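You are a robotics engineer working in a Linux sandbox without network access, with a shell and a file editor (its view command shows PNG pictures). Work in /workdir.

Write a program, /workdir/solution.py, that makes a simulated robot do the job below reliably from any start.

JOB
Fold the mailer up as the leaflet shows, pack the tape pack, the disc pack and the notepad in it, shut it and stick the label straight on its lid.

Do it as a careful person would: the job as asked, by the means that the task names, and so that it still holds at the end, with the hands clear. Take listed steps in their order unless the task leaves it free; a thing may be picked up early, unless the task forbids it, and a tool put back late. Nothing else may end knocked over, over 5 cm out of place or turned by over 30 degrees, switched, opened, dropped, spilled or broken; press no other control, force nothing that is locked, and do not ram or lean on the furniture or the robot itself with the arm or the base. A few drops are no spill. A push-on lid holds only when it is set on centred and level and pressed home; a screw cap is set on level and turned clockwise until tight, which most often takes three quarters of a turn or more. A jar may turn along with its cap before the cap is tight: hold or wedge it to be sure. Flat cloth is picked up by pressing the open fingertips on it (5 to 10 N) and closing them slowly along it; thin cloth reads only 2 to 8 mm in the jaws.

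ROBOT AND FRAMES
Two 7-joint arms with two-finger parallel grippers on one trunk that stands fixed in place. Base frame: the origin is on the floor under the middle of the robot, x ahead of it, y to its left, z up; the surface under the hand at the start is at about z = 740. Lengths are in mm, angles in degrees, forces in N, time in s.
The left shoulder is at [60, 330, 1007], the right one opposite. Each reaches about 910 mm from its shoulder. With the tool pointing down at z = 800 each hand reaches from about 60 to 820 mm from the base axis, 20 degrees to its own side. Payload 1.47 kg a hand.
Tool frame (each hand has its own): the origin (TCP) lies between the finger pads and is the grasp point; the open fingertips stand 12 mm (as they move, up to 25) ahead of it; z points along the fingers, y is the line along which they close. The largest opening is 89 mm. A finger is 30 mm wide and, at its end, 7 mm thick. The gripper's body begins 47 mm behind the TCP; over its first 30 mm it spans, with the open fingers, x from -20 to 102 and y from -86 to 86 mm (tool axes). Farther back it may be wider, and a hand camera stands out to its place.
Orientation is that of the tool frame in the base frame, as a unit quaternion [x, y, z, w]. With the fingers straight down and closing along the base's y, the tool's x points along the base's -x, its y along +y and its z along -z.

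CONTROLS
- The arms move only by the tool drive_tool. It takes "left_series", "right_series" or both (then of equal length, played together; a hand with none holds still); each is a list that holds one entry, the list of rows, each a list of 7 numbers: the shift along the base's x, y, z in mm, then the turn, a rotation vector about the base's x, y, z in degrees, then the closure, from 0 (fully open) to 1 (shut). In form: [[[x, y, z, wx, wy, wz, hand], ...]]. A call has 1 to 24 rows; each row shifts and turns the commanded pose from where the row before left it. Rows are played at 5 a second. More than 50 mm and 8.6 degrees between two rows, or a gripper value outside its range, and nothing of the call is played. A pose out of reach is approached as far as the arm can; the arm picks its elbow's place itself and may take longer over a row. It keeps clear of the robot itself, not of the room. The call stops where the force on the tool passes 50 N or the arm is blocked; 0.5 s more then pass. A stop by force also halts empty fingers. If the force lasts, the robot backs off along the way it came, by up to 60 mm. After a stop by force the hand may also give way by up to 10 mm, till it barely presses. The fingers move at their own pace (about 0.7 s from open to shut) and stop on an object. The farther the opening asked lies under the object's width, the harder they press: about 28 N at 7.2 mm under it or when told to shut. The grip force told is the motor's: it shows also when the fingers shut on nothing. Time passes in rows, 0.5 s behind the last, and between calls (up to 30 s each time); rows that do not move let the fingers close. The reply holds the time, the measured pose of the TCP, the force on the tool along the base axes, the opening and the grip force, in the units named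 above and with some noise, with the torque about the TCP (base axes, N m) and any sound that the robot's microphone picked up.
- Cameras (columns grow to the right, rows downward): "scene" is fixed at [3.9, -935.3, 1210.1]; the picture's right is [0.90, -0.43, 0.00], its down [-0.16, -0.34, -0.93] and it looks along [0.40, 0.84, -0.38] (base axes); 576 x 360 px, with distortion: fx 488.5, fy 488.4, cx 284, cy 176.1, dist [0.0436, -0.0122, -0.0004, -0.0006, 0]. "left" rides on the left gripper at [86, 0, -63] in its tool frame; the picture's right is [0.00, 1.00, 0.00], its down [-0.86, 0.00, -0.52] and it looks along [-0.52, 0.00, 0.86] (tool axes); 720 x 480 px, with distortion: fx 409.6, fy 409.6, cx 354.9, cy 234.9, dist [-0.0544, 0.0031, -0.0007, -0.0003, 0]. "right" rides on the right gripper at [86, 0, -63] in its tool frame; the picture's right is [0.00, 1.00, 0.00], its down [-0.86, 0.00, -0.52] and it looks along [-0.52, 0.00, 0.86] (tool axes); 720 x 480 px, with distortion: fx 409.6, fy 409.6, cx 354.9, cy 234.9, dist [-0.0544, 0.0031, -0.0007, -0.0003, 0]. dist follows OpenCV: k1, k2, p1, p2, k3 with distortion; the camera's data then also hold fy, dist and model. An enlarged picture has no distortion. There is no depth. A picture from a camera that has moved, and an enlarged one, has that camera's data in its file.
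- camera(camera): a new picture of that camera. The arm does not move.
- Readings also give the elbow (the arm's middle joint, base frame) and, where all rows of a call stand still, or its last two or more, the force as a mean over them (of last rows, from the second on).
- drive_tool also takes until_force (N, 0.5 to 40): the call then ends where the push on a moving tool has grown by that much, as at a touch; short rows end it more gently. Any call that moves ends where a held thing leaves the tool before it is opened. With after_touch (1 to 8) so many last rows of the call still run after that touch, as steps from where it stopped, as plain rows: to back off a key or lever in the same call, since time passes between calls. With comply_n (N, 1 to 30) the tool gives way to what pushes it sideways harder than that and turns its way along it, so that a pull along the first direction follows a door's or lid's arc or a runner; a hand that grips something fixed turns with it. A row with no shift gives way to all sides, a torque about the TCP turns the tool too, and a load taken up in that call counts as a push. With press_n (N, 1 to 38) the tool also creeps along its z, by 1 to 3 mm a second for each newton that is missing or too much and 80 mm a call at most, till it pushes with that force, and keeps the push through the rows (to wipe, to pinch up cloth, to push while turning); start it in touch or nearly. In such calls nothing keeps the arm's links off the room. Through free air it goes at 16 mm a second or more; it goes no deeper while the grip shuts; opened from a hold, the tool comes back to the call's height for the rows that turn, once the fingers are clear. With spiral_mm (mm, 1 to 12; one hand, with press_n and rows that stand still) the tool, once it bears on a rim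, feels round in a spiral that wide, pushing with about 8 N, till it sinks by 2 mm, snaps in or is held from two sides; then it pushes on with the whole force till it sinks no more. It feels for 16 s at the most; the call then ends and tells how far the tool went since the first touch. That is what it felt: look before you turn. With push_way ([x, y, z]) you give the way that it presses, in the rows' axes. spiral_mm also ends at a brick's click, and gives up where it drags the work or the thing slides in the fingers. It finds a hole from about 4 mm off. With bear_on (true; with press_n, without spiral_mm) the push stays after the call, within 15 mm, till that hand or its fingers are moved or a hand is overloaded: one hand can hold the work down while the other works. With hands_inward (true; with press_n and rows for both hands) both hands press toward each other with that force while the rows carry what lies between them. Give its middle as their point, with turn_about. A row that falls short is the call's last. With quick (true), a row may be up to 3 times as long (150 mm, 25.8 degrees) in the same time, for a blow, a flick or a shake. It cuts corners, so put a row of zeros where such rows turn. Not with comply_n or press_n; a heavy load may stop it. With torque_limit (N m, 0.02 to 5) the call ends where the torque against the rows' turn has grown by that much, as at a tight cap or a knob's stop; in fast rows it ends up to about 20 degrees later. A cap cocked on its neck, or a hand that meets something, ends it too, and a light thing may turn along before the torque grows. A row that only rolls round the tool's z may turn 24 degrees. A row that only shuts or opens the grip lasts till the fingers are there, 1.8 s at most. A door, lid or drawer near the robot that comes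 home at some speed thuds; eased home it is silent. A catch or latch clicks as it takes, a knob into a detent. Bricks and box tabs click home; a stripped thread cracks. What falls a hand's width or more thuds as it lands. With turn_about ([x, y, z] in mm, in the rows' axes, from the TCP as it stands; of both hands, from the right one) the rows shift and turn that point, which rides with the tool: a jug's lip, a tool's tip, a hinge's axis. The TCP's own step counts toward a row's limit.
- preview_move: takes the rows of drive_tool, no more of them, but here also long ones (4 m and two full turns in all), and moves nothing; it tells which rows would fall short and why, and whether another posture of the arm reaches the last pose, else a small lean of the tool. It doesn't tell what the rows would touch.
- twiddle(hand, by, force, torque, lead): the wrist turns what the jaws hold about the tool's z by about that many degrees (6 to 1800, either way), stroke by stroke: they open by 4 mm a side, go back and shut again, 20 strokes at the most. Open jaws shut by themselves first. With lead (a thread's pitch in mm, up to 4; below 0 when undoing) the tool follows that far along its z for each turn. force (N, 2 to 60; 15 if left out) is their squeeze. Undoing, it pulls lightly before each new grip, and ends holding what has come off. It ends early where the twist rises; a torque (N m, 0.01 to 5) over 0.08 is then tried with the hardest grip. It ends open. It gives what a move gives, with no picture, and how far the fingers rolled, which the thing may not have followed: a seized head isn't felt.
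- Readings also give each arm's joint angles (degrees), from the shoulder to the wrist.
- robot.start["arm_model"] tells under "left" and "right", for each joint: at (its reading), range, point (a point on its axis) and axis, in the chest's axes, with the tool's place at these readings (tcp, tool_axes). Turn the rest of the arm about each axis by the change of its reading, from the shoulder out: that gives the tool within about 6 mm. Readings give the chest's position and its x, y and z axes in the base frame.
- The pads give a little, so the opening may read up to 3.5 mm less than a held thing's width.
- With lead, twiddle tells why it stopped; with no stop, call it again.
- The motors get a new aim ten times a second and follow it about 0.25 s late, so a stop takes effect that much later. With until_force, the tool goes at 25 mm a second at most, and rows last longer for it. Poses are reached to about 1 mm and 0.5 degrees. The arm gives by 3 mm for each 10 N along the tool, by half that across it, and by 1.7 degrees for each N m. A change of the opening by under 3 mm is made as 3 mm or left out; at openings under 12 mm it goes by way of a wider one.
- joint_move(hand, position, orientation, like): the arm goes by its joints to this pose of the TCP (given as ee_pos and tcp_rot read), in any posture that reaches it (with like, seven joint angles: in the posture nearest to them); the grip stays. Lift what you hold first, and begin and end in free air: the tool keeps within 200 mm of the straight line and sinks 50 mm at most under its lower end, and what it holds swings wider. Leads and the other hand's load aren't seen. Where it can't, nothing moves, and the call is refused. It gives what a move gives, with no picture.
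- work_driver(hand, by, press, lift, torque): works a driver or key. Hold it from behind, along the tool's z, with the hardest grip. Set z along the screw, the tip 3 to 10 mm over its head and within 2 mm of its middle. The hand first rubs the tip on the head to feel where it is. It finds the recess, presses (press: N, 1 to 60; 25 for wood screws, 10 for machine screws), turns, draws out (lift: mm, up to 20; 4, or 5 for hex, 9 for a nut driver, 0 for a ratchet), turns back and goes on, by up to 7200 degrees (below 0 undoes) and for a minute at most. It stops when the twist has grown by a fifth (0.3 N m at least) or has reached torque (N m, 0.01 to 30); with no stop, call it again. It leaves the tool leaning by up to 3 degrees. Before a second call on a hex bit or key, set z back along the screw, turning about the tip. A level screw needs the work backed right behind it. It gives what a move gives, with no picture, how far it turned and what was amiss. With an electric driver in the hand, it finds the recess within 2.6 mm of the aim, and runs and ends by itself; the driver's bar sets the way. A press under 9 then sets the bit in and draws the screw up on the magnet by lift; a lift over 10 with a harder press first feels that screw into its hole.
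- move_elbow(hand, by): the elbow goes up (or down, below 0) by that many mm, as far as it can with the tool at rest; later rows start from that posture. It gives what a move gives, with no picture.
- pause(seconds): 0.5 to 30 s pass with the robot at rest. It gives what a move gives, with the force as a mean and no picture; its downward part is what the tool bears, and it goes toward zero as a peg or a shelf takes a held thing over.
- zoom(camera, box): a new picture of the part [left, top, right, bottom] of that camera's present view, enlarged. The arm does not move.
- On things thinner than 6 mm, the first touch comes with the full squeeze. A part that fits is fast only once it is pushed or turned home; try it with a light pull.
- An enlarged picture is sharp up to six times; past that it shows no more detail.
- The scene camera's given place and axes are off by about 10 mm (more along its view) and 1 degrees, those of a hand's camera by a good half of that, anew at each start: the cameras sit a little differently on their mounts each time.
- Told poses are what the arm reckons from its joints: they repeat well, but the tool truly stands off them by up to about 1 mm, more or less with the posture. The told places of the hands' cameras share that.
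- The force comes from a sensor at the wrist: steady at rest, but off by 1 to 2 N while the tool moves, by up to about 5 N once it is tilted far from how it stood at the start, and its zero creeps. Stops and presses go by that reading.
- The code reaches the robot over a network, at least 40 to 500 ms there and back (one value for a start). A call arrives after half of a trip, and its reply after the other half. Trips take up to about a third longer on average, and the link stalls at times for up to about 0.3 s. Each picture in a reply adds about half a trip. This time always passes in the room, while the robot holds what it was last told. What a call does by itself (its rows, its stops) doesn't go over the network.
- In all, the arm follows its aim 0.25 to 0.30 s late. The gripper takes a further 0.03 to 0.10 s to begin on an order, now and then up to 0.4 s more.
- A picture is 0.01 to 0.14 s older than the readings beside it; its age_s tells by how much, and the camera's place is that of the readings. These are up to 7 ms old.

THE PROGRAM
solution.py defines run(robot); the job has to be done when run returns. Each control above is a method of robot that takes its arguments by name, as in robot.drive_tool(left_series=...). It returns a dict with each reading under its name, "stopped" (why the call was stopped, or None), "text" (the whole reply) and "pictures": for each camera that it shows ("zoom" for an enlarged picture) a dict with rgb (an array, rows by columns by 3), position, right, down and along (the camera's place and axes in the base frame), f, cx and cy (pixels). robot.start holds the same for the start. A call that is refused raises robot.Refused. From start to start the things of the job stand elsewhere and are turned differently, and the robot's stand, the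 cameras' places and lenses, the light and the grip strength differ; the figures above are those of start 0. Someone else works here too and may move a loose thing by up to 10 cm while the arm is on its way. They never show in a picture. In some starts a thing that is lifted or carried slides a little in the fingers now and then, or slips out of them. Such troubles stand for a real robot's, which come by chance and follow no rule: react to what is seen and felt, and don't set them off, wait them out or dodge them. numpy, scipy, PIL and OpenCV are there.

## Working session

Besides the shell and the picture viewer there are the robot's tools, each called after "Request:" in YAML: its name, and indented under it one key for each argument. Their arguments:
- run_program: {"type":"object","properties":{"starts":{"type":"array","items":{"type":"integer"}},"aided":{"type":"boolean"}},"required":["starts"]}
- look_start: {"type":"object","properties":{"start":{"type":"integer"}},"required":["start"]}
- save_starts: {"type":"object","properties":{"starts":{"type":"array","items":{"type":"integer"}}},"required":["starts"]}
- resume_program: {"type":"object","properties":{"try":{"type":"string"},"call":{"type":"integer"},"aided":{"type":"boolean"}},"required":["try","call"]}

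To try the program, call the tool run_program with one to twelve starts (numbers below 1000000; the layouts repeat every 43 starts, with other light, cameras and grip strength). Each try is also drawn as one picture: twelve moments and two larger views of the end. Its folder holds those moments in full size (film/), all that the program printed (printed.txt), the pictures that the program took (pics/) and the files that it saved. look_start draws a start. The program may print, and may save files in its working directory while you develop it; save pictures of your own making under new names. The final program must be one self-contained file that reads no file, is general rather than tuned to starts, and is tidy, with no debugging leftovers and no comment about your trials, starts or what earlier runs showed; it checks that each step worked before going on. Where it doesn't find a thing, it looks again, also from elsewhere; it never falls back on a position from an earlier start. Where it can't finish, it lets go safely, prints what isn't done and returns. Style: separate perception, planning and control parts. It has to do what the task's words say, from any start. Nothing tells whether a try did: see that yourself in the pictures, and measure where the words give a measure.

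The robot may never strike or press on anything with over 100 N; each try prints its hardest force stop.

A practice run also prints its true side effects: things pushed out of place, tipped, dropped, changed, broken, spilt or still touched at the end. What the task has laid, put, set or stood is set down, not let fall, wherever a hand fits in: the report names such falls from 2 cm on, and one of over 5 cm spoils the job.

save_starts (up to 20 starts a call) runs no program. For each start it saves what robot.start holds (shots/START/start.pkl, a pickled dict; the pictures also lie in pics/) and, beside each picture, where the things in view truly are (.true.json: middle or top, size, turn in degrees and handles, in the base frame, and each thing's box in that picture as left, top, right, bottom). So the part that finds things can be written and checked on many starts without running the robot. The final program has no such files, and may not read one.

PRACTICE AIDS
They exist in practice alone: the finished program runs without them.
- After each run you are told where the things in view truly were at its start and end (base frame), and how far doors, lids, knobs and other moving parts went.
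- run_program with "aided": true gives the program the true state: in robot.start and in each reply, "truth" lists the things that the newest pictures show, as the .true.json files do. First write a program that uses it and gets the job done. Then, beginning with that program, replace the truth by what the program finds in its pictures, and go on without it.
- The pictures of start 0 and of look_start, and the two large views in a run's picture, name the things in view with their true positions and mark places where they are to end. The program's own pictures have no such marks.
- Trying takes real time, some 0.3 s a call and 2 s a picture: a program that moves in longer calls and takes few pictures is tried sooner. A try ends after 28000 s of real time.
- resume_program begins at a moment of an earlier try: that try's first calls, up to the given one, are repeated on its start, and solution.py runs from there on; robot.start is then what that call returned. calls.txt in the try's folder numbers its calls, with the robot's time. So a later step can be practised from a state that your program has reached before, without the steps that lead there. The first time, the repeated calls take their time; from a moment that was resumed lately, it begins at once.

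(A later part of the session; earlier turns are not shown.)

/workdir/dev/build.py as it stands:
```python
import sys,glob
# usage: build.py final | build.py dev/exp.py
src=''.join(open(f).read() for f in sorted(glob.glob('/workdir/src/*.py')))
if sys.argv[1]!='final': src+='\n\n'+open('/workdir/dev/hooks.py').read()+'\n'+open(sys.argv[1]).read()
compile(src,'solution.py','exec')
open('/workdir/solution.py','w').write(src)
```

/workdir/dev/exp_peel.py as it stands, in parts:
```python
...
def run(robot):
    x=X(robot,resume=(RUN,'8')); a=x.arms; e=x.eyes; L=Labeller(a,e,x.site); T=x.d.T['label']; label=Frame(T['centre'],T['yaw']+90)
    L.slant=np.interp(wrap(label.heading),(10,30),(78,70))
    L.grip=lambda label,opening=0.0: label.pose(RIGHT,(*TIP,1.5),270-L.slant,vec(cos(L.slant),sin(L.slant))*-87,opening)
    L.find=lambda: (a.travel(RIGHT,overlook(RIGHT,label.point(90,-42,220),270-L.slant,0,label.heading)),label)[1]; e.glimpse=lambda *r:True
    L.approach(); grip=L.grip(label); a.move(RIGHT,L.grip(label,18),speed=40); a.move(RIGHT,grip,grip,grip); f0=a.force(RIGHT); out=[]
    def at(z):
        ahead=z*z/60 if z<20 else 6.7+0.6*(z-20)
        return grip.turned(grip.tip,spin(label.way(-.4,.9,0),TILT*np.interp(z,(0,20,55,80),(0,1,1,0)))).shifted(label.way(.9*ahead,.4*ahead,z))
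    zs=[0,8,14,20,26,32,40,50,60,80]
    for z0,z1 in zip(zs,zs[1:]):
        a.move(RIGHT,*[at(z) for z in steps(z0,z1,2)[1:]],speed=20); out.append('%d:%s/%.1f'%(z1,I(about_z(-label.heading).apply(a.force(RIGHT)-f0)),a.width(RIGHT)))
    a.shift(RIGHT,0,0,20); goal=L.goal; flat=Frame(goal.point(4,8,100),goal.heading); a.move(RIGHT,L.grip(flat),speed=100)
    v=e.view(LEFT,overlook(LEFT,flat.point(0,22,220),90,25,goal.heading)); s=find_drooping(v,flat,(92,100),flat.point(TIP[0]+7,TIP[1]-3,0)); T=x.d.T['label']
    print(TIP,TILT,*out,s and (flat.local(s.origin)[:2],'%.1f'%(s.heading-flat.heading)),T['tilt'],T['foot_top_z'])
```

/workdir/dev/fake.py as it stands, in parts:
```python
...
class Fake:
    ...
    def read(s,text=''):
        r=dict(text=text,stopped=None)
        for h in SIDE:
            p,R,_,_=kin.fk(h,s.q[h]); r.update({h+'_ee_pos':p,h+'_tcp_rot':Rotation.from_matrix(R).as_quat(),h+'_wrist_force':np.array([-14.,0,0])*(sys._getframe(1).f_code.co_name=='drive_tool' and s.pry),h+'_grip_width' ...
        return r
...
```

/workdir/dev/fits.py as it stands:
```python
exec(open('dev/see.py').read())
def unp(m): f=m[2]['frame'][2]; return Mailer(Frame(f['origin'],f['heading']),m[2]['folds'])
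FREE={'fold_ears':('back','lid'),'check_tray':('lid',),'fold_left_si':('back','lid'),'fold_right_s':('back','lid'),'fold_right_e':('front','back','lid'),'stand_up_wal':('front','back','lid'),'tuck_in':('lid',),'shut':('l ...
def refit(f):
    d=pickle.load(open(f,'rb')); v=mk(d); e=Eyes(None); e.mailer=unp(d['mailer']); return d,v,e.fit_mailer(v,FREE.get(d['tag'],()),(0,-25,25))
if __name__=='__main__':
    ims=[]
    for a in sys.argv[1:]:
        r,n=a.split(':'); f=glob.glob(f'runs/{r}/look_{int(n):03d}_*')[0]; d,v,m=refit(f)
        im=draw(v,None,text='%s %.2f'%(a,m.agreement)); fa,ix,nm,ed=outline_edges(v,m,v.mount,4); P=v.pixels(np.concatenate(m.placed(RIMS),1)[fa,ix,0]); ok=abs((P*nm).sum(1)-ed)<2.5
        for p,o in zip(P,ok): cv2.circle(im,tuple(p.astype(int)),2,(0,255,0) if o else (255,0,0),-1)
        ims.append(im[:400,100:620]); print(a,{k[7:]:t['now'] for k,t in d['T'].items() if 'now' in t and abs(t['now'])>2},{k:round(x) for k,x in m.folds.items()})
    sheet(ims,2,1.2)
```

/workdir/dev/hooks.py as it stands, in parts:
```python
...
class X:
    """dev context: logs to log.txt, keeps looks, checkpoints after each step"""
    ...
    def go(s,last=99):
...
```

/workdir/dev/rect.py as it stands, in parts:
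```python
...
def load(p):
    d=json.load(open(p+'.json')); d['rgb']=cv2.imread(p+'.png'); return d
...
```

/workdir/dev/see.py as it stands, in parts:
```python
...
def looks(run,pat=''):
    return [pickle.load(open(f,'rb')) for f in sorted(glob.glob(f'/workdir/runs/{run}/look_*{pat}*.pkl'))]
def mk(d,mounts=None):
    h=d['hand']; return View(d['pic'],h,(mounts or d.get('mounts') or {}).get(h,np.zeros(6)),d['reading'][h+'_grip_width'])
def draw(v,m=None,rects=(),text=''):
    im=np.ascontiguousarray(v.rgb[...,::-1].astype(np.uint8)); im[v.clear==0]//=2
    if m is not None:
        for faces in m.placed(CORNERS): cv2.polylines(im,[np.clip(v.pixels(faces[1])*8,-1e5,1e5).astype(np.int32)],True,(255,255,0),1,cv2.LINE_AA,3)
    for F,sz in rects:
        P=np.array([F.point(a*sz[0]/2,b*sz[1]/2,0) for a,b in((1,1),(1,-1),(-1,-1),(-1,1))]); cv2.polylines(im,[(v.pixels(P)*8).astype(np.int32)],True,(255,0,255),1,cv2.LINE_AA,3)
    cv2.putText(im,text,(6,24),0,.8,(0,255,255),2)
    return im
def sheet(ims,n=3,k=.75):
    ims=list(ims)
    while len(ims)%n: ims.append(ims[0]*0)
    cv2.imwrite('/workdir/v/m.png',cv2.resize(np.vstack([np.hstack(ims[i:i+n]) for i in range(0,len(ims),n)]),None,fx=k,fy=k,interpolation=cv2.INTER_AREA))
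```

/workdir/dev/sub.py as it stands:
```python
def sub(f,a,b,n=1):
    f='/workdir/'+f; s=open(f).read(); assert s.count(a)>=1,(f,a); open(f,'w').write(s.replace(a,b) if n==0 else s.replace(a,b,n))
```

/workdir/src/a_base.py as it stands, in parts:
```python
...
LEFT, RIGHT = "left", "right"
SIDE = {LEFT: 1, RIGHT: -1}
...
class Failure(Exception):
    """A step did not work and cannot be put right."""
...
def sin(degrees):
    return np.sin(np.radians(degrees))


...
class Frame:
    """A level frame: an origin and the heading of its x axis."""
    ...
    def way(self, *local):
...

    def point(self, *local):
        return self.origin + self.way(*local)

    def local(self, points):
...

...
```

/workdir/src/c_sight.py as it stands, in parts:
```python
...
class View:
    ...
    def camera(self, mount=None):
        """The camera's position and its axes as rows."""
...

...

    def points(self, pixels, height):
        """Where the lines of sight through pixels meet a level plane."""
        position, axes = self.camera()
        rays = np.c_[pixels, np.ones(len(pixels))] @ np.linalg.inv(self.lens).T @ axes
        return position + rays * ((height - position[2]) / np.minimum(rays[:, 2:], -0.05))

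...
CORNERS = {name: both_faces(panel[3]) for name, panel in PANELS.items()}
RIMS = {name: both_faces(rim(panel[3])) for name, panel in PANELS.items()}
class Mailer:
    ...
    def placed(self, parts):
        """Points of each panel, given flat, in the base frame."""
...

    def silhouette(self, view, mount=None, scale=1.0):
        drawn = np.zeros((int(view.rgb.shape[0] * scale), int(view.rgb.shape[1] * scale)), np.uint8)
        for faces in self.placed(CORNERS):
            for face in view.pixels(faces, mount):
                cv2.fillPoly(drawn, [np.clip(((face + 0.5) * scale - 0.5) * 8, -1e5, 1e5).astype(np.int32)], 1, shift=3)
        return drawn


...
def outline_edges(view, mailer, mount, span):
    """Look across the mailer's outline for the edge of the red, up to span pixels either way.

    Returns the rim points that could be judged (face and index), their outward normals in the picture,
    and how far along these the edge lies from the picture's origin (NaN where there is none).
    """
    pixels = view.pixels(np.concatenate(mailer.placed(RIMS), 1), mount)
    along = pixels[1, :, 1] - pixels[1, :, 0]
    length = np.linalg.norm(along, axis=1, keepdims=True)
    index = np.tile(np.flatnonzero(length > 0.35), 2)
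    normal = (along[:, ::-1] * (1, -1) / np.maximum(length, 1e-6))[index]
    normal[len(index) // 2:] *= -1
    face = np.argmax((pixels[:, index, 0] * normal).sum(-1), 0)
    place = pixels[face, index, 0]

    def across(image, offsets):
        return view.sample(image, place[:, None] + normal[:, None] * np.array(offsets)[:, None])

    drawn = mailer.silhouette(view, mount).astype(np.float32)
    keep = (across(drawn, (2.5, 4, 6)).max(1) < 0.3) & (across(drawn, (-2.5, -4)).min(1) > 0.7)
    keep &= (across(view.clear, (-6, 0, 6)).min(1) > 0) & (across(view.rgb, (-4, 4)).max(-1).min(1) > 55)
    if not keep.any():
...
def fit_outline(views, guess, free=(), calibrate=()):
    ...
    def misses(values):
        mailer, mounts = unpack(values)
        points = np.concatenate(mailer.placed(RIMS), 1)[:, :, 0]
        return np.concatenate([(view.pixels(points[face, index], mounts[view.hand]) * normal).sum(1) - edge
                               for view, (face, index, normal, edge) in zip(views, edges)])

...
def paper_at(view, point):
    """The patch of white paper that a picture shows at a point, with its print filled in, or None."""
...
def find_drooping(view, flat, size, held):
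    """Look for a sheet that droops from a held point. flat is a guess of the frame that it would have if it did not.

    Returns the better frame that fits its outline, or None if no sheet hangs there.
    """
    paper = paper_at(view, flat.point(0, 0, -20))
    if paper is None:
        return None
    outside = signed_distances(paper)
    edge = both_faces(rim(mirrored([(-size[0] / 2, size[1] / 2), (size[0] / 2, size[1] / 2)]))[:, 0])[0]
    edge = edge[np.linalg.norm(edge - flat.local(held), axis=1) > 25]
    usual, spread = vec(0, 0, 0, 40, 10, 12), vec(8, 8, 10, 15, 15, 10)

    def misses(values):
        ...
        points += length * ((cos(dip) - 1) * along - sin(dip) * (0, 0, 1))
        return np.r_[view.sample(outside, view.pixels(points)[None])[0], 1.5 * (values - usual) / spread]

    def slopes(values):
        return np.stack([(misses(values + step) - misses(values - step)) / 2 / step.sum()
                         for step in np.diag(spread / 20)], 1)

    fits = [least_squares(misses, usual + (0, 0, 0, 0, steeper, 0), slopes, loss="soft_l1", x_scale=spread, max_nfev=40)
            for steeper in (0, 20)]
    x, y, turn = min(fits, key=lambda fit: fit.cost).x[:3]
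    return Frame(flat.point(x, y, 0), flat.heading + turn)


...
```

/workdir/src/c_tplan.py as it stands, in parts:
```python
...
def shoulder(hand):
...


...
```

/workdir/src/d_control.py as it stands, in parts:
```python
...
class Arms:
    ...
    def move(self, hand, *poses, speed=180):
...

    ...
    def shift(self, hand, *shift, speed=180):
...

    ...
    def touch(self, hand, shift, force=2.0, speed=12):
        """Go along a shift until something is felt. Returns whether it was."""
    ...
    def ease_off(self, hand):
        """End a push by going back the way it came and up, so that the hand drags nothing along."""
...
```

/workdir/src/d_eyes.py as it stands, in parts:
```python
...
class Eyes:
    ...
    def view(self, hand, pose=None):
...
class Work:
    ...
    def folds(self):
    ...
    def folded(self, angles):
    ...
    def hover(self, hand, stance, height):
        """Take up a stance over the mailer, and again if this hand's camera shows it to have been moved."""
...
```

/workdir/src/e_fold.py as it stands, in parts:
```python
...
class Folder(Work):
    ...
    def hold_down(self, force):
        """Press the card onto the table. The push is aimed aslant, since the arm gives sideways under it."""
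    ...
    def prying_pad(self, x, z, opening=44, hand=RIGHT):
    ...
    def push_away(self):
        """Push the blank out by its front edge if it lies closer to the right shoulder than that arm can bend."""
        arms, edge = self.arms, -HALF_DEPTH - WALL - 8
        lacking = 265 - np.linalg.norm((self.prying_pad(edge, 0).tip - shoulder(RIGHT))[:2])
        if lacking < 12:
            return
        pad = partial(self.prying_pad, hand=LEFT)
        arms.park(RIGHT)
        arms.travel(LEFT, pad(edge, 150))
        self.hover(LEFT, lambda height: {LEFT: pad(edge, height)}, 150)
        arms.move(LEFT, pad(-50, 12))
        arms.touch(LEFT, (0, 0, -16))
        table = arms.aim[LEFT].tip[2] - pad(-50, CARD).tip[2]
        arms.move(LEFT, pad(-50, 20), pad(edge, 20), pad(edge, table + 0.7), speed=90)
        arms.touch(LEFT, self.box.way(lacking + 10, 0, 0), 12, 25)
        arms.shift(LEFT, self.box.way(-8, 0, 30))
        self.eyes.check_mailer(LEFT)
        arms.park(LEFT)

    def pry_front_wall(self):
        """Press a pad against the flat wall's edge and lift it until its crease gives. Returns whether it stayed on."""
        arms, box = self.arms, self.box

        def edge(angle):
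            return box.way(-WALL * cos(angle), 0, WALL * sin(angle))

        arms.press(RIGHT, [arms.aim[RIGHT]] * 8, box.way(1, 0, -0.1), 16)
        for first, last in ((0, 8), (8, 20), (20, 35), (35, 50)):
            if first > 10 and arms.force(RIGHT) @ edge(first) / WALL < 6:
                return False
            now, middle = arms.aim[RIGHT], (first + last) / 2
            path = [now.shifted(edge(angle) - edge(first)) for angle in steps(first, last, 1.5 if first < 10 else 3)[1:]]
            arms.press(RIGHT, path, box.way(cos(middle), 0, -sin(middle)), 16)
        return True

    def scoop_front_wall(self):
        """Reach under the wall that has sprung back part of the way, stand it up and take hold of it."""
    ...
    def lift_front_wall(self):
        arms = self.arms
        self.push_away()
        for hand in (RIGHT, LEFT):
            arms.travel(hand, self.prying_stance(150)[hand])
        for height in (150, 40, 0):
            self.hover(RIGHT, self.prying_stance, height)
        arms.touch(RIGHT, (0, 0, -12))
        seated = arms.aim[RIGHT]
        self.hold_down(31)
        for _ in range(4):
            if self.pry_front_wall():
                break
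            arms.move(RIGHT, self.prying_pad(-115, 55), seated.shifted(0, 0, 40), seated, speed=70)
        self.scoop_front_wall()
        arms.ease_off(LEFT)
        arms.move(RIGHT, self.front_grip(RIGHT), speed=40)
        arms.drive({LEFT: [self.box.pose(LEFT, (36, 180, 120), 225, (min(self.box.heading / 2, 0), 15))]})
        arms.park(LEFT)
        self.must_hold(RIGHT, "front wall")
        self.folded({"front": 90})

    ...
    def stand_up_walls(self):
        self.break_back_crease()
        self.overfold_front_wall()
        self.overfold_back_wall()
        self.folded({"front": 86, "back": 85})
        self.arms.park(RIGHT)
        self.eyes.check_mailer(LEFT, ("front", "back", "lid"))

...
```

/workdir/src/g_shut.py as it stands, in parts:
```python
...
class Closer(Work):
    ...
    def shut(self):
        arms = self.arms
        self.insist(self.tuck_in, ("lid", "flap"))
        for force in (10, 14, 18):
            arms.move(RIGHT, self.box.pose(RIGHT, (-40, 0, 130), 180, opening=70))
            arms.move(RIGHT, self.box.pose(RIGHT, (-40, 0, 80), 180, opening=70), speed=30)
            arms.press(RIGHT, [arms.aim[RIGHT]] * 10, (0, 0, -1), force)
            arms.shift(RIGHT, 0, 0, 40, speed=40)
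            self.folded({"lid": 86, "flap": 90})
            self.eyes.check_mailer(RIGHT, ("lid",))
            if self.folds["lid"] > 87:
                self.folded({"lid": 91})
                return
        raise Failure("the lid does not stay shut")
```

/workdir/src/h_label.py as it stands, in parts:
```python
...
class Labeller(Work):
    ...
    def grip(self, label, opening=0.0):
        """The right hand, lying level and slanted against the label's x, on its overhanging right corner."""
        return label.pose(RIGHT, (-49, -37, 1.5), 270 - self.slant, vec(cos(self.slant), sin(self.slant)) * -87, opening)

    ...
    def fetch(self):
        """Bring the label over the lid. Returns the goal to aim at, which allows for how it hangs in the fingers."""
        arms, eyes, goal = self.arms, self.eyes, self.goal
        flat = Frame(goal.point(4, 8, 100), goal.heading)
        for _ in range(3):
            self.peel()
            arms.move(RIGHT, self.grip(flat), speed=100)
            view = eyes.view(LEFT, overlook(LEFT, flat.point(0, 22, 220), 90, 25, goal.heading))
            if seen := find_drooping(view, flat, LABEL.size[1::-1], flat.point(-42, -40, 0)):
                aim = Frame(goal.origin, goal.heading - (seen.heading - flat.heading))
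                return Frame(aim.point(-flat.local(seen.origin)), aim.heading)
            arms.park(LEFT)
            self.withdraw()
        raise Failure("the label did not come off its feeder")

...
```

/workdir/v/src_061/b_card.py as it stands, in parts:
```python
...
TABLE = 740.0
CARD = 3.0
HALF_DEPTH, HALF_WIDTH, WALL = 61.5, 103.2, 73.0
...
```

```bash
cd /workdir; cp src/c_sight.py v/c_sight_066.py; python3 - <<'E'
exec(open('dev/sub.py').read())
sub('src/c_sight.py','''        for faces in self.placed(CORNERS):
            for face in view.pixels(faces, mount):
                cv2.fillPoly(drawn, [np.clip(((face + 0.5) * scale - 0.5) * 8, -1e5, 1e5).astype(np.int32)], 1, shift=3)
''','''        for faces in self.placed(CORNERS):
            face = view.pixels(faces[view.facing(faces[:, 0])], mount)
            cv2.fillPoly(drawn, [np.clip(((face + 0.5) * scale - 0.5) * 8, -1e5, 1e5).astype(np.int32)], 1, shift=3)
''')
sub('src/c_sight.py','''    def silhouette(self, view, mount=None, scale=1.0):
''','''    def silhouette(self, view, mount=None, scale=1.0):
        """Where a picture would show the card's red faces. Its cut edges are not red."""
''')
sub('src/c_sight.py','''    def points(self, pixels, height):''','''    def facing(self, pairs):
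        """Of points on the card's two faces, paired along the first axis, which face is turned to the camera."""
        return (((pairs[1] - pairs[0]) * (self.told[0] - pairs[0])).sum(-1) > 0).astype(int)

    def points(self, pixels, height):''')
sub('src/c_sight.py','''    pixels = view.pixels(np.concatenate(mailer.placed(RIMS), 1), mount)
''','''    points = np.concatenate(mailer.placed(RIMS), 1)
    pixels = view.pixels(points, mount)
''')
sub('src/c_sight.py','''    face = np.argmax((pixels[:, index, 0] * normal).sum(-1), 0)
''','''    face = view.facing(points[:, index, 0])
''')
E
export OMP_NUM_THREADS=1 OPENBLAS_NUM_THREADS=1; python3 dev/fitall.py 061 066
```

```text
check_trayl    n 32 ag min 0.90 mean 0.98 | err mean [ 0.  -0.6] rms 1.8 max 2.5 | turn max 0.6 | fold rms 0.0 max 0.0 | 0.0s 066_start73/look_20
crease_flap_l  n  7 ag min 0.91 mean 0.96 | err mean [-0.4 -0.1] rms 1.4 max 2.1 | turn max 0.7 | fold rms 0.0 max 0.0 | 0.1s 061_start79/look_26
crease_flap_r  n 10 ag min 0.94 mean 0.96 | err mean [-0.1 -0.6] rms 1.2 max 2.5 | turn max 0.4 | fold rms 0.0 max 0.0 | 0.0s 061_start73/look_35
fold_earsl     n 11 ag min 0.71 mean 0.76 | err mean [ 0.2 -0.8] rms 1.8 max 3.2 | turn max 0.5 | fold rms 0.7 max 1.2 | 0.2s 066_start50/look_13
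fold_earsr     n 14 ag min 0.67 mean 0.72 | err mean [0.1 0.1] rms 1.3 max 2.5 | turn max 0.4 | fold rms 0.8 max 1.5 | 0.3s 066_start50/look_10
fold_left_sir  n 11 ag min 0.90 mean 0.95 | err mean [-0.4 -0.5] rms 1.6 max 3.3 | turn max 0.6 | fold rms 0.3 max 0.6 | 0.0s 066_start50/look_15
fold_right_er  n 11 ag min 0.89 mean 0.91 | err mean [-0.1 -0.5] rms 1.4 max 3.2 | turn max 0.3 | fold rms 0.4 max 1.0 | 0.1s 066_start50/look_12
fold_right_sl  n  5 ag min 0.93 mean 0.97 | err mean [ 0.4 -0.2] rms 1.6 max 1.8 | turn max 0.5 | fold rms 0.0 max 0.0 | 0.0s 061_start79/look_20
fold_right_sr  n 11 ag min 0.87 mean 0.89 | err mean [0.9 0. ] rms 1.5 max 3.5 | turn max 0.6 | fold rms 1.2 max 1.7 | 0.0s 061_start4/look_177
lift_front_wr  n 42 ag min 0.87 mean 0.99 | err mean [-0.8  0. ] rms 1.7 max 2.8 | turn max 0.6 | fold rms 0.0 max 0.0 | 0.0s 066_start83/look_03
push_awayl     n 13 ag min 0.00 mean 0.77 | err mean [-0.2  0.4] rms 1.5 max 2.3 | turn max 0.4 | fold rms 0.0 max 0.0 | 0.1s 061_start56/look_03
shutr          n 15 ag min 0.99 mean 0.99 | err mean [ 0.4 -0.5] rms 1.2 max 2.8 | turn max 0.6 | fold rms 0.0 max 0.0 | 0.0s 066_start88/look_34
stand_up_wall  n 11 ag min 0.78 mean 0.79 | err mean [ 0. -1.] rms 1.9 max 2.6 | turn max 0.6 | fold rms 0.5 max 0.9 | 0.3s 066_start83/look_13
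take_up_fronl  n 11 ag min 0.83 mean 0.85 | err mean [ 0.  -1.1] rms 1.9 max 3.1 | turn max 0.7 | fold rms 0.0 max 0.0 | 0.1s 066_start88/look_07
tuck_inr       n 10 ag min 0.87 mean 0.94 | err mean [ 1.8 -0.7] rms 2.2 max 4.2 | turn max 0.9 | fold rms 0.0 max 0.0 | 0.0s 066_start78/look_33
```

```bash
cd /workdir; export OMP_NUM_THREADS=1 OPENBLAS_NUM_THREADS=1; python3 - <<'E'
import glob,pickle
for f in sorted(glob.glob('runs/06[16]*/look_*stand_up*')):
    T=pickle.load(open(f,'rb'))['T']; print(f[5:16],{k[7:]:t['now'] for k,t in T.items() if 'ear' in k and 'now' in t and abs(t['now'])>1})
E
SET='
def PRE(m,tag,free):
    if m.folds.get("back"):
        for h in SIDE:
            m.folds.setdefault(h+" front ear",-19); m.folds.setdefault(h+" back ear",-7)
    return free
' python3 dev/fitall.py 061 066 | grep -E "fold_|stand"; python3 dev/fits.py 066_start50:103 066_start83:$(ls runs/066_start83 | grep stand_up | cut -c6-8) 066_start78:337 066_start88:$(ls runs/066_start88 | grep take_up | cut -c6-8) 2>&1 | cut -c1-100; ls runs/066_start50 | grep fold_ears
```

```text
061_start4/ {'left front ear': -17.2, 'right front ear': -17.2, 'left back ear': -4.5}
061_start50 {'right front ear': -17.0, 'left front ear': -17.0, 'left back ear': -7.8}
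061_start72 {'right front ear': -17.7, 'left back ear': -6.8, 'left front ear': -17.7}
061_start73 {'left back ear': -6.3, 'left front ear': -15.3, 'right front ear': -15.3}
061_start79 {'right front ear': -16.1, 'left front ear': -16.1, 'left back ear': -6.2}
066_start50 {'right front ear': -16.4, 'left front ear': -16.4, 'left back ear': -7.3}
066_start56 {'left back ear': -5.9, 'right back ear': -5.9, 'right front ear': -18.9, 'left front ear': -18.9}
066_start73 {'left back ear': -5.0, 'left front ear': -20.1, 'right front ear': -20.4}
066_start78 {'right front ear': -16.8, 'left front ear': -16.8, 'left back ear': -8.0}
066_start83 {'right front ear': -17.1, 'left back ear': -7.4, 'left front ear': -17.0}
066_start88 {'left back ear': -7.5, 'right front ear': -17.1, 'left front ear': -17.1}
fold_earsl     n 11 ag min 0.84 mean 0.89 | err mean [ 0.1 -0.9] rms 1.9 max 3.2 | turn max 0.4 | fold rms 0.5 max 1.0 | 0.1s 066_start50/look_13
fold_earsr     n 14 ag min 0.85 mean 0.89 | err mean [0.1 0.2] rms 1.4 max 2.6 | turn max 0.5 | fold rms 0.5 max 1.1 | 0.1s 061_start73/look_14
fold_left_sir  n 11 ag min 0.90 mean 0.95 | err mean [-0.4 -0.5] rms 1.6 max 3.3 | turn max 0.6 | fold rms 0.3 max 0.6 | 0.0s 066_start50/look_15
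fold_right_er  n 11 ag min 0.97 mean 0.99 | err mean [-0.1 -0.5] rms 1.4 max 3.1 | turn max 0.3 | fold rms 0.3 max 0.9 | 0.1s 066_start56/look_14
fold_right_sl  n  5 ag min 0.93 mean 0.97 | err mean [ 0.4 -0.2] rms 1.6 max 1.8 | turn max 0.5 | fold rms 0.0 max 0.0 | 0.0s 061_start79/look_20
fold_right_sr  n 11 ag min 0.87 mean 0.89 | err mean [0.9 0. ] rms 1.5 max 3.5 | turn max 0.6 | fold rms 1.2 max 1.7 | 0.0s 061_start4/look_177
stand_up_wall  n 11 ag min 0.97 mean 0.98 | err mean [-0.1 -1.1] rms 2.0 max 2.8 | turn max 0.6 | fold rms 0.3 max 0.6 | 0.0s 066_start83/look_13
Traceback (most recent call last):
  File "/workdir/dev/fits.py", line 9, in <module>
    r,n=a.split(':'); f=glob.glob(f'runs/{r}/look_{int(n):03d}_*')[0]; d,v,m=refit(f)
                        ~~~~~~~~~~~~~~~~~~~~~~~~~~~~~~~~~~~~~~~~~~^^^
IndexError: list index out of range
look_100_fold_ears.pkl
look_131_fold_ears.pkl
```

```bash
cd /workdir; python3 - <<'E'
exec(open('dev/sub.py').read())
sub('src/e_fold.py','''        self.folded({"front": 86, "back": 85})
''','''        self.folded({"front": 86, "back": 85})
        self.folded({f"{hand} {end} ear": bent for hand in SIDE for end, bent in (("front", -17), ("back", -7))})
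''')
sub('src/e_fold.py','''        """Push the blank out by its front edge if it lies closer to the right shoulder than that arm can bend."""
        arms, edge = self.arms, -HALF_DEPTH - WALL - 8
        lacking = 265 - np.linalg.norm((self.prying_pad(edge, 0).tip - shoulder(RIGHT))[:2])
''','''        """Push the blank out if it lies at the table's edge, or nearer to the right shoulder than that arm can bend."""
        arms, edge = self.arms, -HALF_DEPTH - WALL - 8
        tip = self.prying_pad(edge, 0).tip
        lacking = max(self.site.edge + 55 - tip[0], 265 - np.linalg.norm((tip - shoulder(RIGHT))[:2]))
''')
sub('src/e_fold.py','def pry_front_wall(self):','def pry_front_wall(self, force):')
sub('src/e_fold.py','box.way(1, 0, -0.1), 16)','box.way(1, 0, -0.1), force)')
sub('src/e_fold.py','-sin(middle)), 16)','-sin(middle)), force)')
s=open('src/e_fold.py').read(); i=s.index('        for height in (150, 40, 0):'); j=s.index('        self.scoop_front_wall()')
open('src/e_fold.py','w').write(s[:i]+'''        self.hover(RIGHT, self.prying_stance, 150)
        for force in (16, 18, 20):
            for height in (40, 0):
                self.hover(RIGHT, self.prying_stance, height)
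            arms.touch(RIGHT, (0, 0, -12))
            self.hold_down(31)
            if self.pry_front_wall(force):
                break
            arms.ease_off(LEFT)
            arms.move(RIGHT, self.prying_pad(-115, 55), speed=70)
        else:
            raise Failure("the front wall keeps slipping off the finger")
'''+s[j:])
sub('src/g_shut.py','''        for force in (10, 14, 18):''','''        for force in (12, 16, 20):''')
sub('src/g_shut.py','''            arms.shift(RIGHT, 0, 0, 40, speed=40)
''','''            home = arms.aim[RIGHT].tip[2] < TABLE + WALL + CARD
            arms.shift(RIGHT, 0, 0, 40, speed=40)
''')
sub('src/g_shut.py','if self.folds["lid"] > 87:','if home and self.folds["lid"] > 81:')
sub('src/h_label.py','(-49, -37, 1.5)','(-45, -35, 1.5)')
sub('src/h_label.py','flat.point(-42, -40, 0)','flat.point(-38, -38, 0)')
sub('src/h_label.py','goal.point(4, 8, 100)','goal.point(4, 8, 110)')
sub('src/c_sight.py','paper_at(view, flat.point(0, 0, -20))','paper_at(view, flat.origin + 0.4 * (held - flat.origin) - (0, 0, 12))')
sub('src/c_sight.py','for steeper in (0, 20)]','for steeper in (0, 20, 50)]')
sub('dev/exp_peel.py',"L.grip=lambda","L.grip=lambda")
E
python3 - <<'E'
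exec(open('dev/see.py').read())
for f in sorted(glob.glob('runs/06*/look_*fetch*.pkl')):
    d=pickle.load(open(f,'rb')); v=mk(d); m=d['mailer'][2]['frame'][2]; B=Frame(m['origin'],m['heading'])
    goal=Frame(B.point(0,-20,75),B.heading); flat=Frame(goal.point(*((4,8,100) if '066' in f else (11,8,70))),goal.heading)
    s=find_drooping(v,flat,(92,100),flat.point(-42,-40,0)); print(f,s and (flat.local(s.origin),round(s.heading-flat.heading,1)))
E
cat > dev/exp.py <<'E'
def run(robot):
    x=X(robot,resume=('066_start56','8')); x.go(); print(*[l for l in open('log.txt') if 'GLIMPSE' in l or 'SPOT' in l or ' lay ' in l and 'R(' in l],sep='')
E
sed -i 's/print(\*\[l for/print(*[l[:60]+"\\n" for/' dev/exp.py; python3 dev/build.py dev/exp.py
```

```text
runs/061_start4/look_349_fetch.pkl (array([-0.5,  0. ,  0. ]), 1.7)
runs/061_start72/look_394_fetch.pkl (array([-2.4,  2. ,  0. ]), 1.7)
runs/061_start73/look_406_fetch.pkl (array([-2.6, 10.4,  0. ]), 5.2)
runs/061_start79/look_357_fetch.pkl (array([0.4, 0.3, 0. ]), 1.7)
runs/066_start50/look_347_fetch.pkl (array([-0.1, -0.3,  0. ]), 0.5)
runs/066_start56/look_360_fetch.pkl (array([-4.3,  2.6,  0. ]), 8.2)
runs/066_start73/look_344_fetch.pkl (array([-0.7,  2.3,  0. ]), 1.6)
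runs/066_start78/look_362_fetch.pkl (array([1.6, 2.2, 0. ]), 2.0)
runs/066_start83/look_389_fetch.pkl (array([-1.2, -1. ,  0. ]), 1.3)
runs/066_start88/look_366_fetch.pkl (array([0.3, 0. , 0. ]), 1.0)
```

Request:
resume_program:
  try: "066_start56"
  call: 343
  aided: true

```text
start 56: the program ran to its end; ended at 827 s after 58 calls; force stops 0; side effects: none; picture: runs/069_start56/film.png
truly, at the start (base frame, mm): mailer middle [348.0, -174.0, 741.0], turned -85.0 degrees; tape pack middle [362.0, 190.0, 756.0], turned -89.0 degrees; mailer inside top [352.0, -174.0, 743.0], turned -85.0 degrees; disc pack middle [462.0, 186.0, 756.0], turned -96.0 degrees; notepad middle [562.0, 182.0, 756.0], turned -87.0 degrees; label middle [347.0, -544.0, 815.0], turned -127.0 degrees; goods board middle [462.0, 186.0, 744.0], turned -92.0 degrees; mailer left inner wall middle [328.0, 44.0, 741.0], turned to 0.0 degrees (shut 90.0, open 0.0); mailer right outer wall middle [362.0, -314.0, 741.0], turned to 0.0 degrees (shut 90.0, open 0.0); mailer left back ear middle [433.0, -38.0, 741.0], turned to 0.0 degrees (shut 90.0, open 0.0); mailer right back ear middle [457.0, -292.0, 741.0], turned to 0.0 degrees (shut 90.0, open 0.0); mailer left wall top middle [332.0, 5.0, 741.0], turned to 0.0 degrees (shut 90.0, open 0.0); mailer right wall top middle [365.0, -353.0, 741.0], turned to 0.0 degrees (shut 90.0, open 0.0); mailer left lid wing middle [531.0, -37.0, 741.0], turned to 0.0 degrees (shut 90.0, open 0.0); mailer back wall middle [446.0, -165.0, 741.0], turned to -0.0 degrees (shut 90.0, open 0.0); mailer left outer wall middle [335.0, -35.0, 741.0], turned to 0.0 degrees (shut 90.0, open 0.0)
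truly, at the end (base frame, mm): label middle [468.0, -147.0, 814.0], turned -90.0 degrees; cream t-shirt middle [606.0, 449.0, 775.0], its own corners (two of the hem, then the upper outer ends) [[574.0, 437.0, 753.0], [600.0, 431.0, 746.0], [664.0, 363.0, 746.0], [578.0, 549.0, 747.0]], the middle of its top edge [649.0, 466.0, 747.0], 21% lying open; plywood tub middle [605.0, 450.0, 780.0], turned -90.0 degrees; goods board middle [462.0, 186.0, 744.0], turned -92.0 degrees; mailer right wall top middle [471.0, -228.0, 814.0], turned to 90.8 degrees (shut 90.0, open 0.0); label feeder middle [377.0, -566.0, 777.0], turned -127.0 degrees
truly, parts that move: mailer left inner wall turns from 90 (shut) to 0 (open) degrees: 0 at the start, 0 to 89.4 on the way, 89.4 at the end; mailer right outer wall turns from 90 (shut) to 0 (open) degrees: 0 at the start, 0 to 89.6 on the way, 89.6 at the end; mailer left back ear turns from 90 (shut) to 0 (open) degrees: 0 at the start, 0 to 0 on the way, 0 at the end; mailer right back ear turns from 90 (shut) to 0 (open) degrees: 0 at the start, 0 to 0 on the way, 0 at the end; mailer left wall top turns from 90 (shut) to 0 (open) degrees: 0 at the start, 0 to 90 on the way, 90 at the end; mailer right wall top turns from 90 (shut) to 0 (open) degrees: 0 at the start, 0 to 90.9 on the way, 90.8 at the end; mailer left lid wing turns from 90 (shut) to 0 (open) degrees: 0 at the start, 0 to 92.8 on the way, 92.8 at the end; mailer back wall turns from 90 (shut) to 0 (open) degrees: -0 at the start, -0 to 90.7 on the way, 90.7 at the end
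DONE 10
346 SPOT find label (array([-2.3,  1.5]), '0.0')

350 GLIMPSE (array([-3., -0.]), '0.0')

360 GLIMPSE droop (array([ 3.1, -1.2]), '1.6')

361 lay R(-14,-30,167)F(5,2,3)w0.3g24 E(174,-346,1282)J(-3,1
362 lay R(-47,-52,90)F(5,1,3)w0.3g24 E(185,-346,1277)J(-2,15
366 lay R(-48,-53,97)F(5,1,3)w14.0g0 E(177,-346,1280)J(-2,13
367 lay R(-77,-81,97)F(5,1,3)w14.0g0 E(165,-356,1284)J(-5,11
369 lay R(-81,-232,196)F(5,1,3)w14.0g0 E(124,-379,1294)J(-18
401 SPOT press_on label (array([ 0.8, -1.3]), '0.0')
```

```bash
cd /workdir; python3 - <<'E'
exec(open('dev/see.py').read())
ims=[]
for r in ('069_start56','066_start50','066_start73','066_start78','066_start83','066_start88'):
    d=looks(r,'press_on')[-1]; ims.append(draw(mk(d),text='')[70:400,130:590])
sheet(ims,3,1)
E
```

```text
(no output)
```

View /workdir/v/m.png

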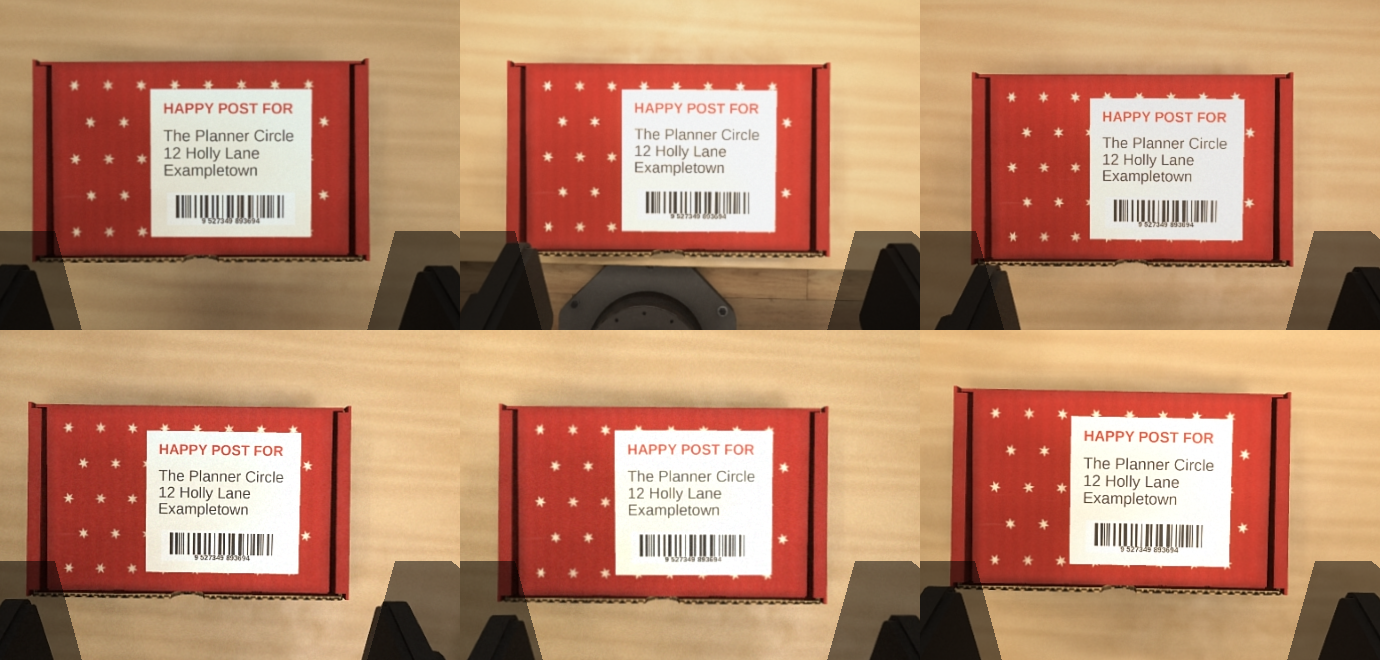

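```bash
cd /workdir; echo "def run(robot): X(robot).go()" > dev/exp.py
python3 dev/build.py final; wc solution.py
```

```text
 1786 10128 86941 solution.py
```

Request:
run_program:
  starts: [126,101]

```text
start 126: the program ran to its end; ended at 783 s after 394 calls; force stops 0; side effects: none; picture: runs/070_start126/film.png
truly, at the start (base frame, mm): mailer middle [375.0, -20.0, 741.0], turned -95.0 degrees; tape pack middle [353.0, 344.0, 756.0], turned -94.0 degrees; mailer inside top [379.0, -20.0, 743.0], turned -95.0 degrees; disc pack middle [452.0, 331.0, 756.0], turned -101.0 degrees; notepad middle [552.0, 319.0, 756.0], turned -92.0 degrees; label middle [446.0, -373.0, 815.0], turned -68.0 degrees; mailer right back ear middle [460.0, -155.0, 741.0], turned to 0.0 degrees (shut 90.0, open 0.0); mailer right outer wall middle [363.0, -160.0, 741.0], turned to 0.0 degrees (shut 90.0, open 0.0); mailer back wall middle [472.0, -28.0, 741.0], turned to -0.0 degrees (shut 90.0, open 0.0); mailer right wall top middle [360.0, -199.0, 741.0], turned to 0.0 degrees (shut 90.0, open 0.0); mailer right lid wing middle [559.0, -155.0, 741.0], turned to 0.0 degrees (shut 90.0, open 0.0); mailer right inner wall middle [356.0, -238.0, 741.0], turned to 0.0 degrees (shut 90.0, open 0.0); mailer lid middle [568.0, -36.0, 741.0], turned to -0.0 degrees (shut 90.0, open 0.0); mailer left inner wall middle [393.0, 198.0, 741.0], turned to 0.0 degrees (shut 90.0, open 0.0); goods board middle [452.0, 331.0, 744.0], turned -97.0 degrees; mailer right front ear middle [268.0, -139.0, 741.0], turned to -0.0 degrees (shut 90.0, open 0.0)
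truly, at the end (base frame, mm): label middle [469.0, -64.0, 814.0], turned -91.0 degrees; goods board middle [453.0, 334.0, 744.0], turned -97.0 degrees; cream t-shirt middle [606.0, 598.0, 775.0], its own corners (two of the hem, then the upper outer ends) [[574.0, 587.0, 753.0], [600.0, 580.0, 746.0], [664.0, 512.0, 746.0], [579.0, 698.0, 747.0]], the middle of its top edge [650.0, 615.0, 747.0], 21% lying open; plywood tub middle [605.0, 600.0, 780.0], turned -90.0 degrees; label feeder middle [480.0, -359.0, 777.0], turned -68.0 degrees; mailer left wall top middle [468.0, 56.0, 815.0], turned to 89.6 degrees (shut 90.0, open 0.0)
truly, parts that move: mailer right back ear turns from 90 (shut) to 0 (open) degrees: 0 at the start, -7.8 to 151.1 on the way, 89.6 at the end; mailer right outer wall turns from 90 (shut) to 0 (open) degrees: 0 at the start, 0 to 90.3 on the way, 89.6 at the end; mailer back wall turns from 90 (shut) to 0 (open) degrees: -0 at the start, -0 to 145.3 on the way, 90.7 at the end; mailer right wall top turns from 90 (shut) to 0 (open) degrees: 0 at the start, 0 to 97.8 on the way, 91.5 at the end; mailer right lid wing turns from 90 (shut) to 0 (open) degrees: 0 at the start, -1.2 to 154 on the way, 90.8 at the end; mailer right inner wall turns from 90 (shut) to 0 (open) degrees: 0 at the start, 0 to 107.7 on the way, 87.9 at the end; mailer lid turns from 90 (shut) to 0 (open) degrees: -0 at the start, -1.7 to 91.5 on the way, 91.5 at the end; mailer left inner wall turns from 90 (shut) to 0 (open) degrees: 0 at the start, 0 to 109 on the way, 89.9 at the end
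The mailer is folded, packed, shut and labelled.

start 101: the program ran to its end; ended at 866 s after 390 calls; force stops 0; side effects: none; picture: runs/070_start101/film.png
truly, at the start (base frame, mm): mailer middle [517.0, -209.0, 741.0], turned -68.0 degrees; tape pack middle [390.0, 183.0, 756.0], turned -84.0 degrees; mailer inside top [520.0, -208.0, 743.0], turned -68.0 degrees; disc pack middle [490.0, 188.0, 756.0], turned -91.0 degrees; notepad middle [590.0, 193.0, 756.0], turned -82.0 degrees; label middle [453.0, -561.0, 815.0], turned -113.0 degrees; mailer front wall middle [426.0, -245.0, 741.0], turned to 0.0 degrees (shut 90.0, open 0.0); mailer right front ear middle [473.0, -364.0, 741.0], turned to -0.0 degrees (shut 90.0, open 0.0); mailer right outer wall middle [568.0, -340.0, 741.0], turned to 0.0 degrees (shut 90.0, open 0.0); mailer left front ear middle [380.0, -126.0, 741.0], turned to -0.0 degrees (shut 90.0, open 0.0); mailer back wall middle [608.0, -173.0, 741.0], turned to -0.0 degrees (shut 90.0, open 0.0); mailer right wall top middle [583.0, -377.0, 741.0], turned to 0.0 degrees (shut 90.0, open 0.0); mailer left outer wall middle [465.0, -79.0, 741.0], turned to 0.0 degrees (shut 90.0, open 0.0); mailer right back ear middle [653.0, -293.0, 741.0], turned to 0.0 degrees (shut 90.0, open 0.0); mailer left inner wall middle [436.0, -5.0, 741.0], turned to 0.0 degrees (shut 90.0, open 0.0); mailer right inner wall middle [597.0, -413.0, 741.0], turned to 0.0 degrees (shut 90.0, open 0.0)
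truly, at the end (base frame, mm): mailer middle [551.0, -118.0, 741.0], turned -81.0 degrees; tape pack middle [534.0, -126.0, 784.0], turned -82.0 degrees; disc pack middle [548.0, -125.0, 768.0], turned -172.0 degrees; notepad middle [547.0, -125.0, 751.0], turned -172.0 degrees; label middle [453.0, -561.0, 815.0], turned -113.0 degrees; mailer right lid wing middle [572.0, -207.0, 851.0], turned to 92.1 degrees (shut 90.0, open 0.0); label feeder middle [487.0, -575.0, 777.0], turned -113.0 degrees; mailer tuck flap middle [518.0, -124.0, 908.0], turned to 72.8 degrees (shut 90.0, open 0.0); mailer right wall top middle [567.0, -217.0, 815.0], turned to 89.5 degrees (shut 90.0, open 0.0); cream t-shirt middle [656.0, 448.0, 775.0], its own corners (two of the hem, then the upper outer ends) [[624.0, 437.0, 753.0], [650.0, 430.0, 746.0], [714.0, 362.0, 746.0], [629.0, 548.0, 747.0]], the middle of its top edge [700.0, 465.0, 747.0], 21% lying open; plywood tub middle [655.0, 450.0, 780.0], turned -90.0 degrees; mailer right outer wall middle [568.0, -220.0, 778.0], turned to 89.6 degrees (shut 90.0, open 0.0); mailer right inner wall middle [566.0, -213.0, 779.0], turned to 89.9 degrees (shut 90.0, open 0.0); mailer lid middle [580.0, -113.0, 866.0], turned to 31.3 degrees (shut 90.0, open 0.0); goods board middle [490.0, 188.0, 744.0], turned -87.0 degrees; mailer front wall middle [491.0, -128.0, 778.0], turned to 90.8 degrees (shut 90.0, open 0.0)
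truly, parts that move: mailer front wall turns from 90 (shut) to 0 (open) degrees: 0 at the start, 0 to 150.1 on the way, 90.8 at the end; mailer right front ear turns from 90 (shut) to 0 (open) degrees: -0 at the start, -35.5 to 145 on the way, 89.6 at the end; mailer right outer wall turns from 90 (shut) to 0 (open) degrees: 0 at the start, 0 to 90 on the way, 89.6 at the end; mailer left front ear turns from 90 (shut) to 0 (open) degrees: -0 at the start, -35.5 to 143.9 on the way, 89.6 at the end; mailer back wall turns from 90 (shut) to 0 (open) degrees: -0 at the start, -0 to 143.7 on the way, 90.3 at the end; mailer right wall top turns from 90 (shut) to 0 (open) degrees: 0 at the start, 0 to 97.9 on the way, 89.5 at the end; mailer left outer wall turns from 90 (shut) to 0 (open) degrees: 0 at the start, 0 to 90.3 on the way, 89.6 at the end; mailer right back ear turns from 90 (shut) to 0 (open) degrees: 0 at the start, -4.9 to 150.7 on the way, 89.6 at the end
Stopped, since the right hand has no hold of the side wall. Not done: shut the lid, stick the label on.
```

View /workdir/runs/070_start101/film.png

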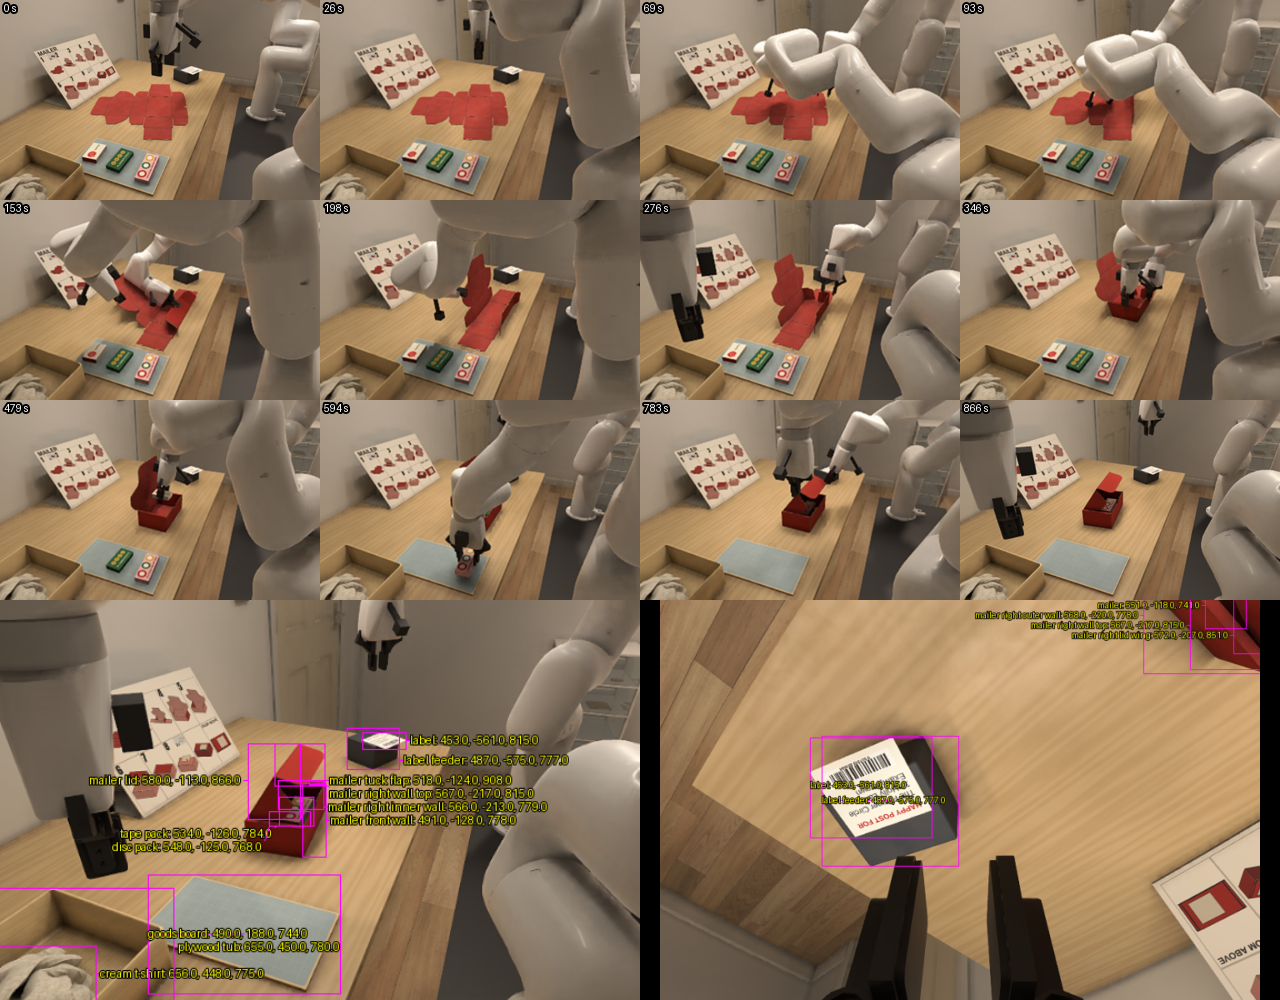

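```bash
cd /workdir; ls runs/070_start101 runs/070_start101/pics | head -70 | tr '\n' ' '; sed -n '275,392p' runs/070_start101/calls.txt | cut -c1-110 | grep -n -v "drive_tool" | head -40;  sed -n '330,334p' runs/070_start101/calls.txt | cut -c1-300; python3 dev/build.py dev/exp.py
```

```text
runs/070_start101: calls.txt film film.png pics printed.txt solution.py  runs/070_start101/pics: 000_left.json 000_left.png 000_right.json 000_right.png 000_scene.json 000_scene.png 005_left.json 005_left.png 007_right.json 007_right.png 011_left.json 011_left.png 015_left.json 015_left.png 020_left.json 020_left.png 025_right.json 025_right.png 028_right.json 028_right.png 033_right.json 033_right.png 038_right.json 038_right.png 047_right.json 047_right.png 050_right.json 050_right.png 052_right.json 052_right.png 078_left.json 078_left.png 119_left.json 119_left.png 129_right.json 129_right.png 155_right.json 155_right.png 165_left.json 165_left.png 197_right.json 197_right.png 217_right.json 217_right.png 245_left.json 245_left.png 248_left.json 248_left.png 250_left.json 250_left.png 266_left.json 266_left.png 270_left.json 270_left.png 272_left.json 272_left.png 283_left.json 283_left.png 287_left.json 287_left.png 291_left.json 8:282 613.0 s joint_move
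10:284 614.6 s camera
11:285 616.4 s joint_move
12:286 616.6 s camera
13:287 618.4 s joint_move
15:289 622.5 s joint_move
27:301 664.7 s pause
33:307 679.8 s joint_move
36:310 687.5 s joint_move
42:316 710.1 s pause
48:322 722.0 s joint_move
50:324 725.6 s joint_move
52:326 727.5 s camera
53:327 729.8 s joint_move
60:334 749.8 s joint_move
62:336 752.5 s camera
64:338 755.1 s joint_move
66:340 758.7 s joint_move
67:341 765.2 s joint_move
69:343 766.7 s camera
70:344 769.9 s joint_move
71:345 773.1 s joint_move
72:346 773.4 s camera
73:347 775.3 s joint_move
75:349 781.8 s joint_move
81:355 793.8 s joint_move
85:359 801.1 s joint_move
86:360 805.0 s joint_move
88:362 806.7 s camera
89:363 811.0 s joint_move
90:364 814.1 s joint_move
91:365 814.4 s camera
92:366 820.4 s joint_move
101:375 839.9 s joint_move
103:377 841.6 s camera
104:378 843.5 s joint_move
106:380 846.7 s joint_move
112:386 858.6 s joint_move
116:390 866.3 s joint_move
330 737.8 s drive_tool
331 742.7 s drive_tool
332 745.1 s drive_tool
333 747.6 s drive_tool
334 749.8 s joint_move
```

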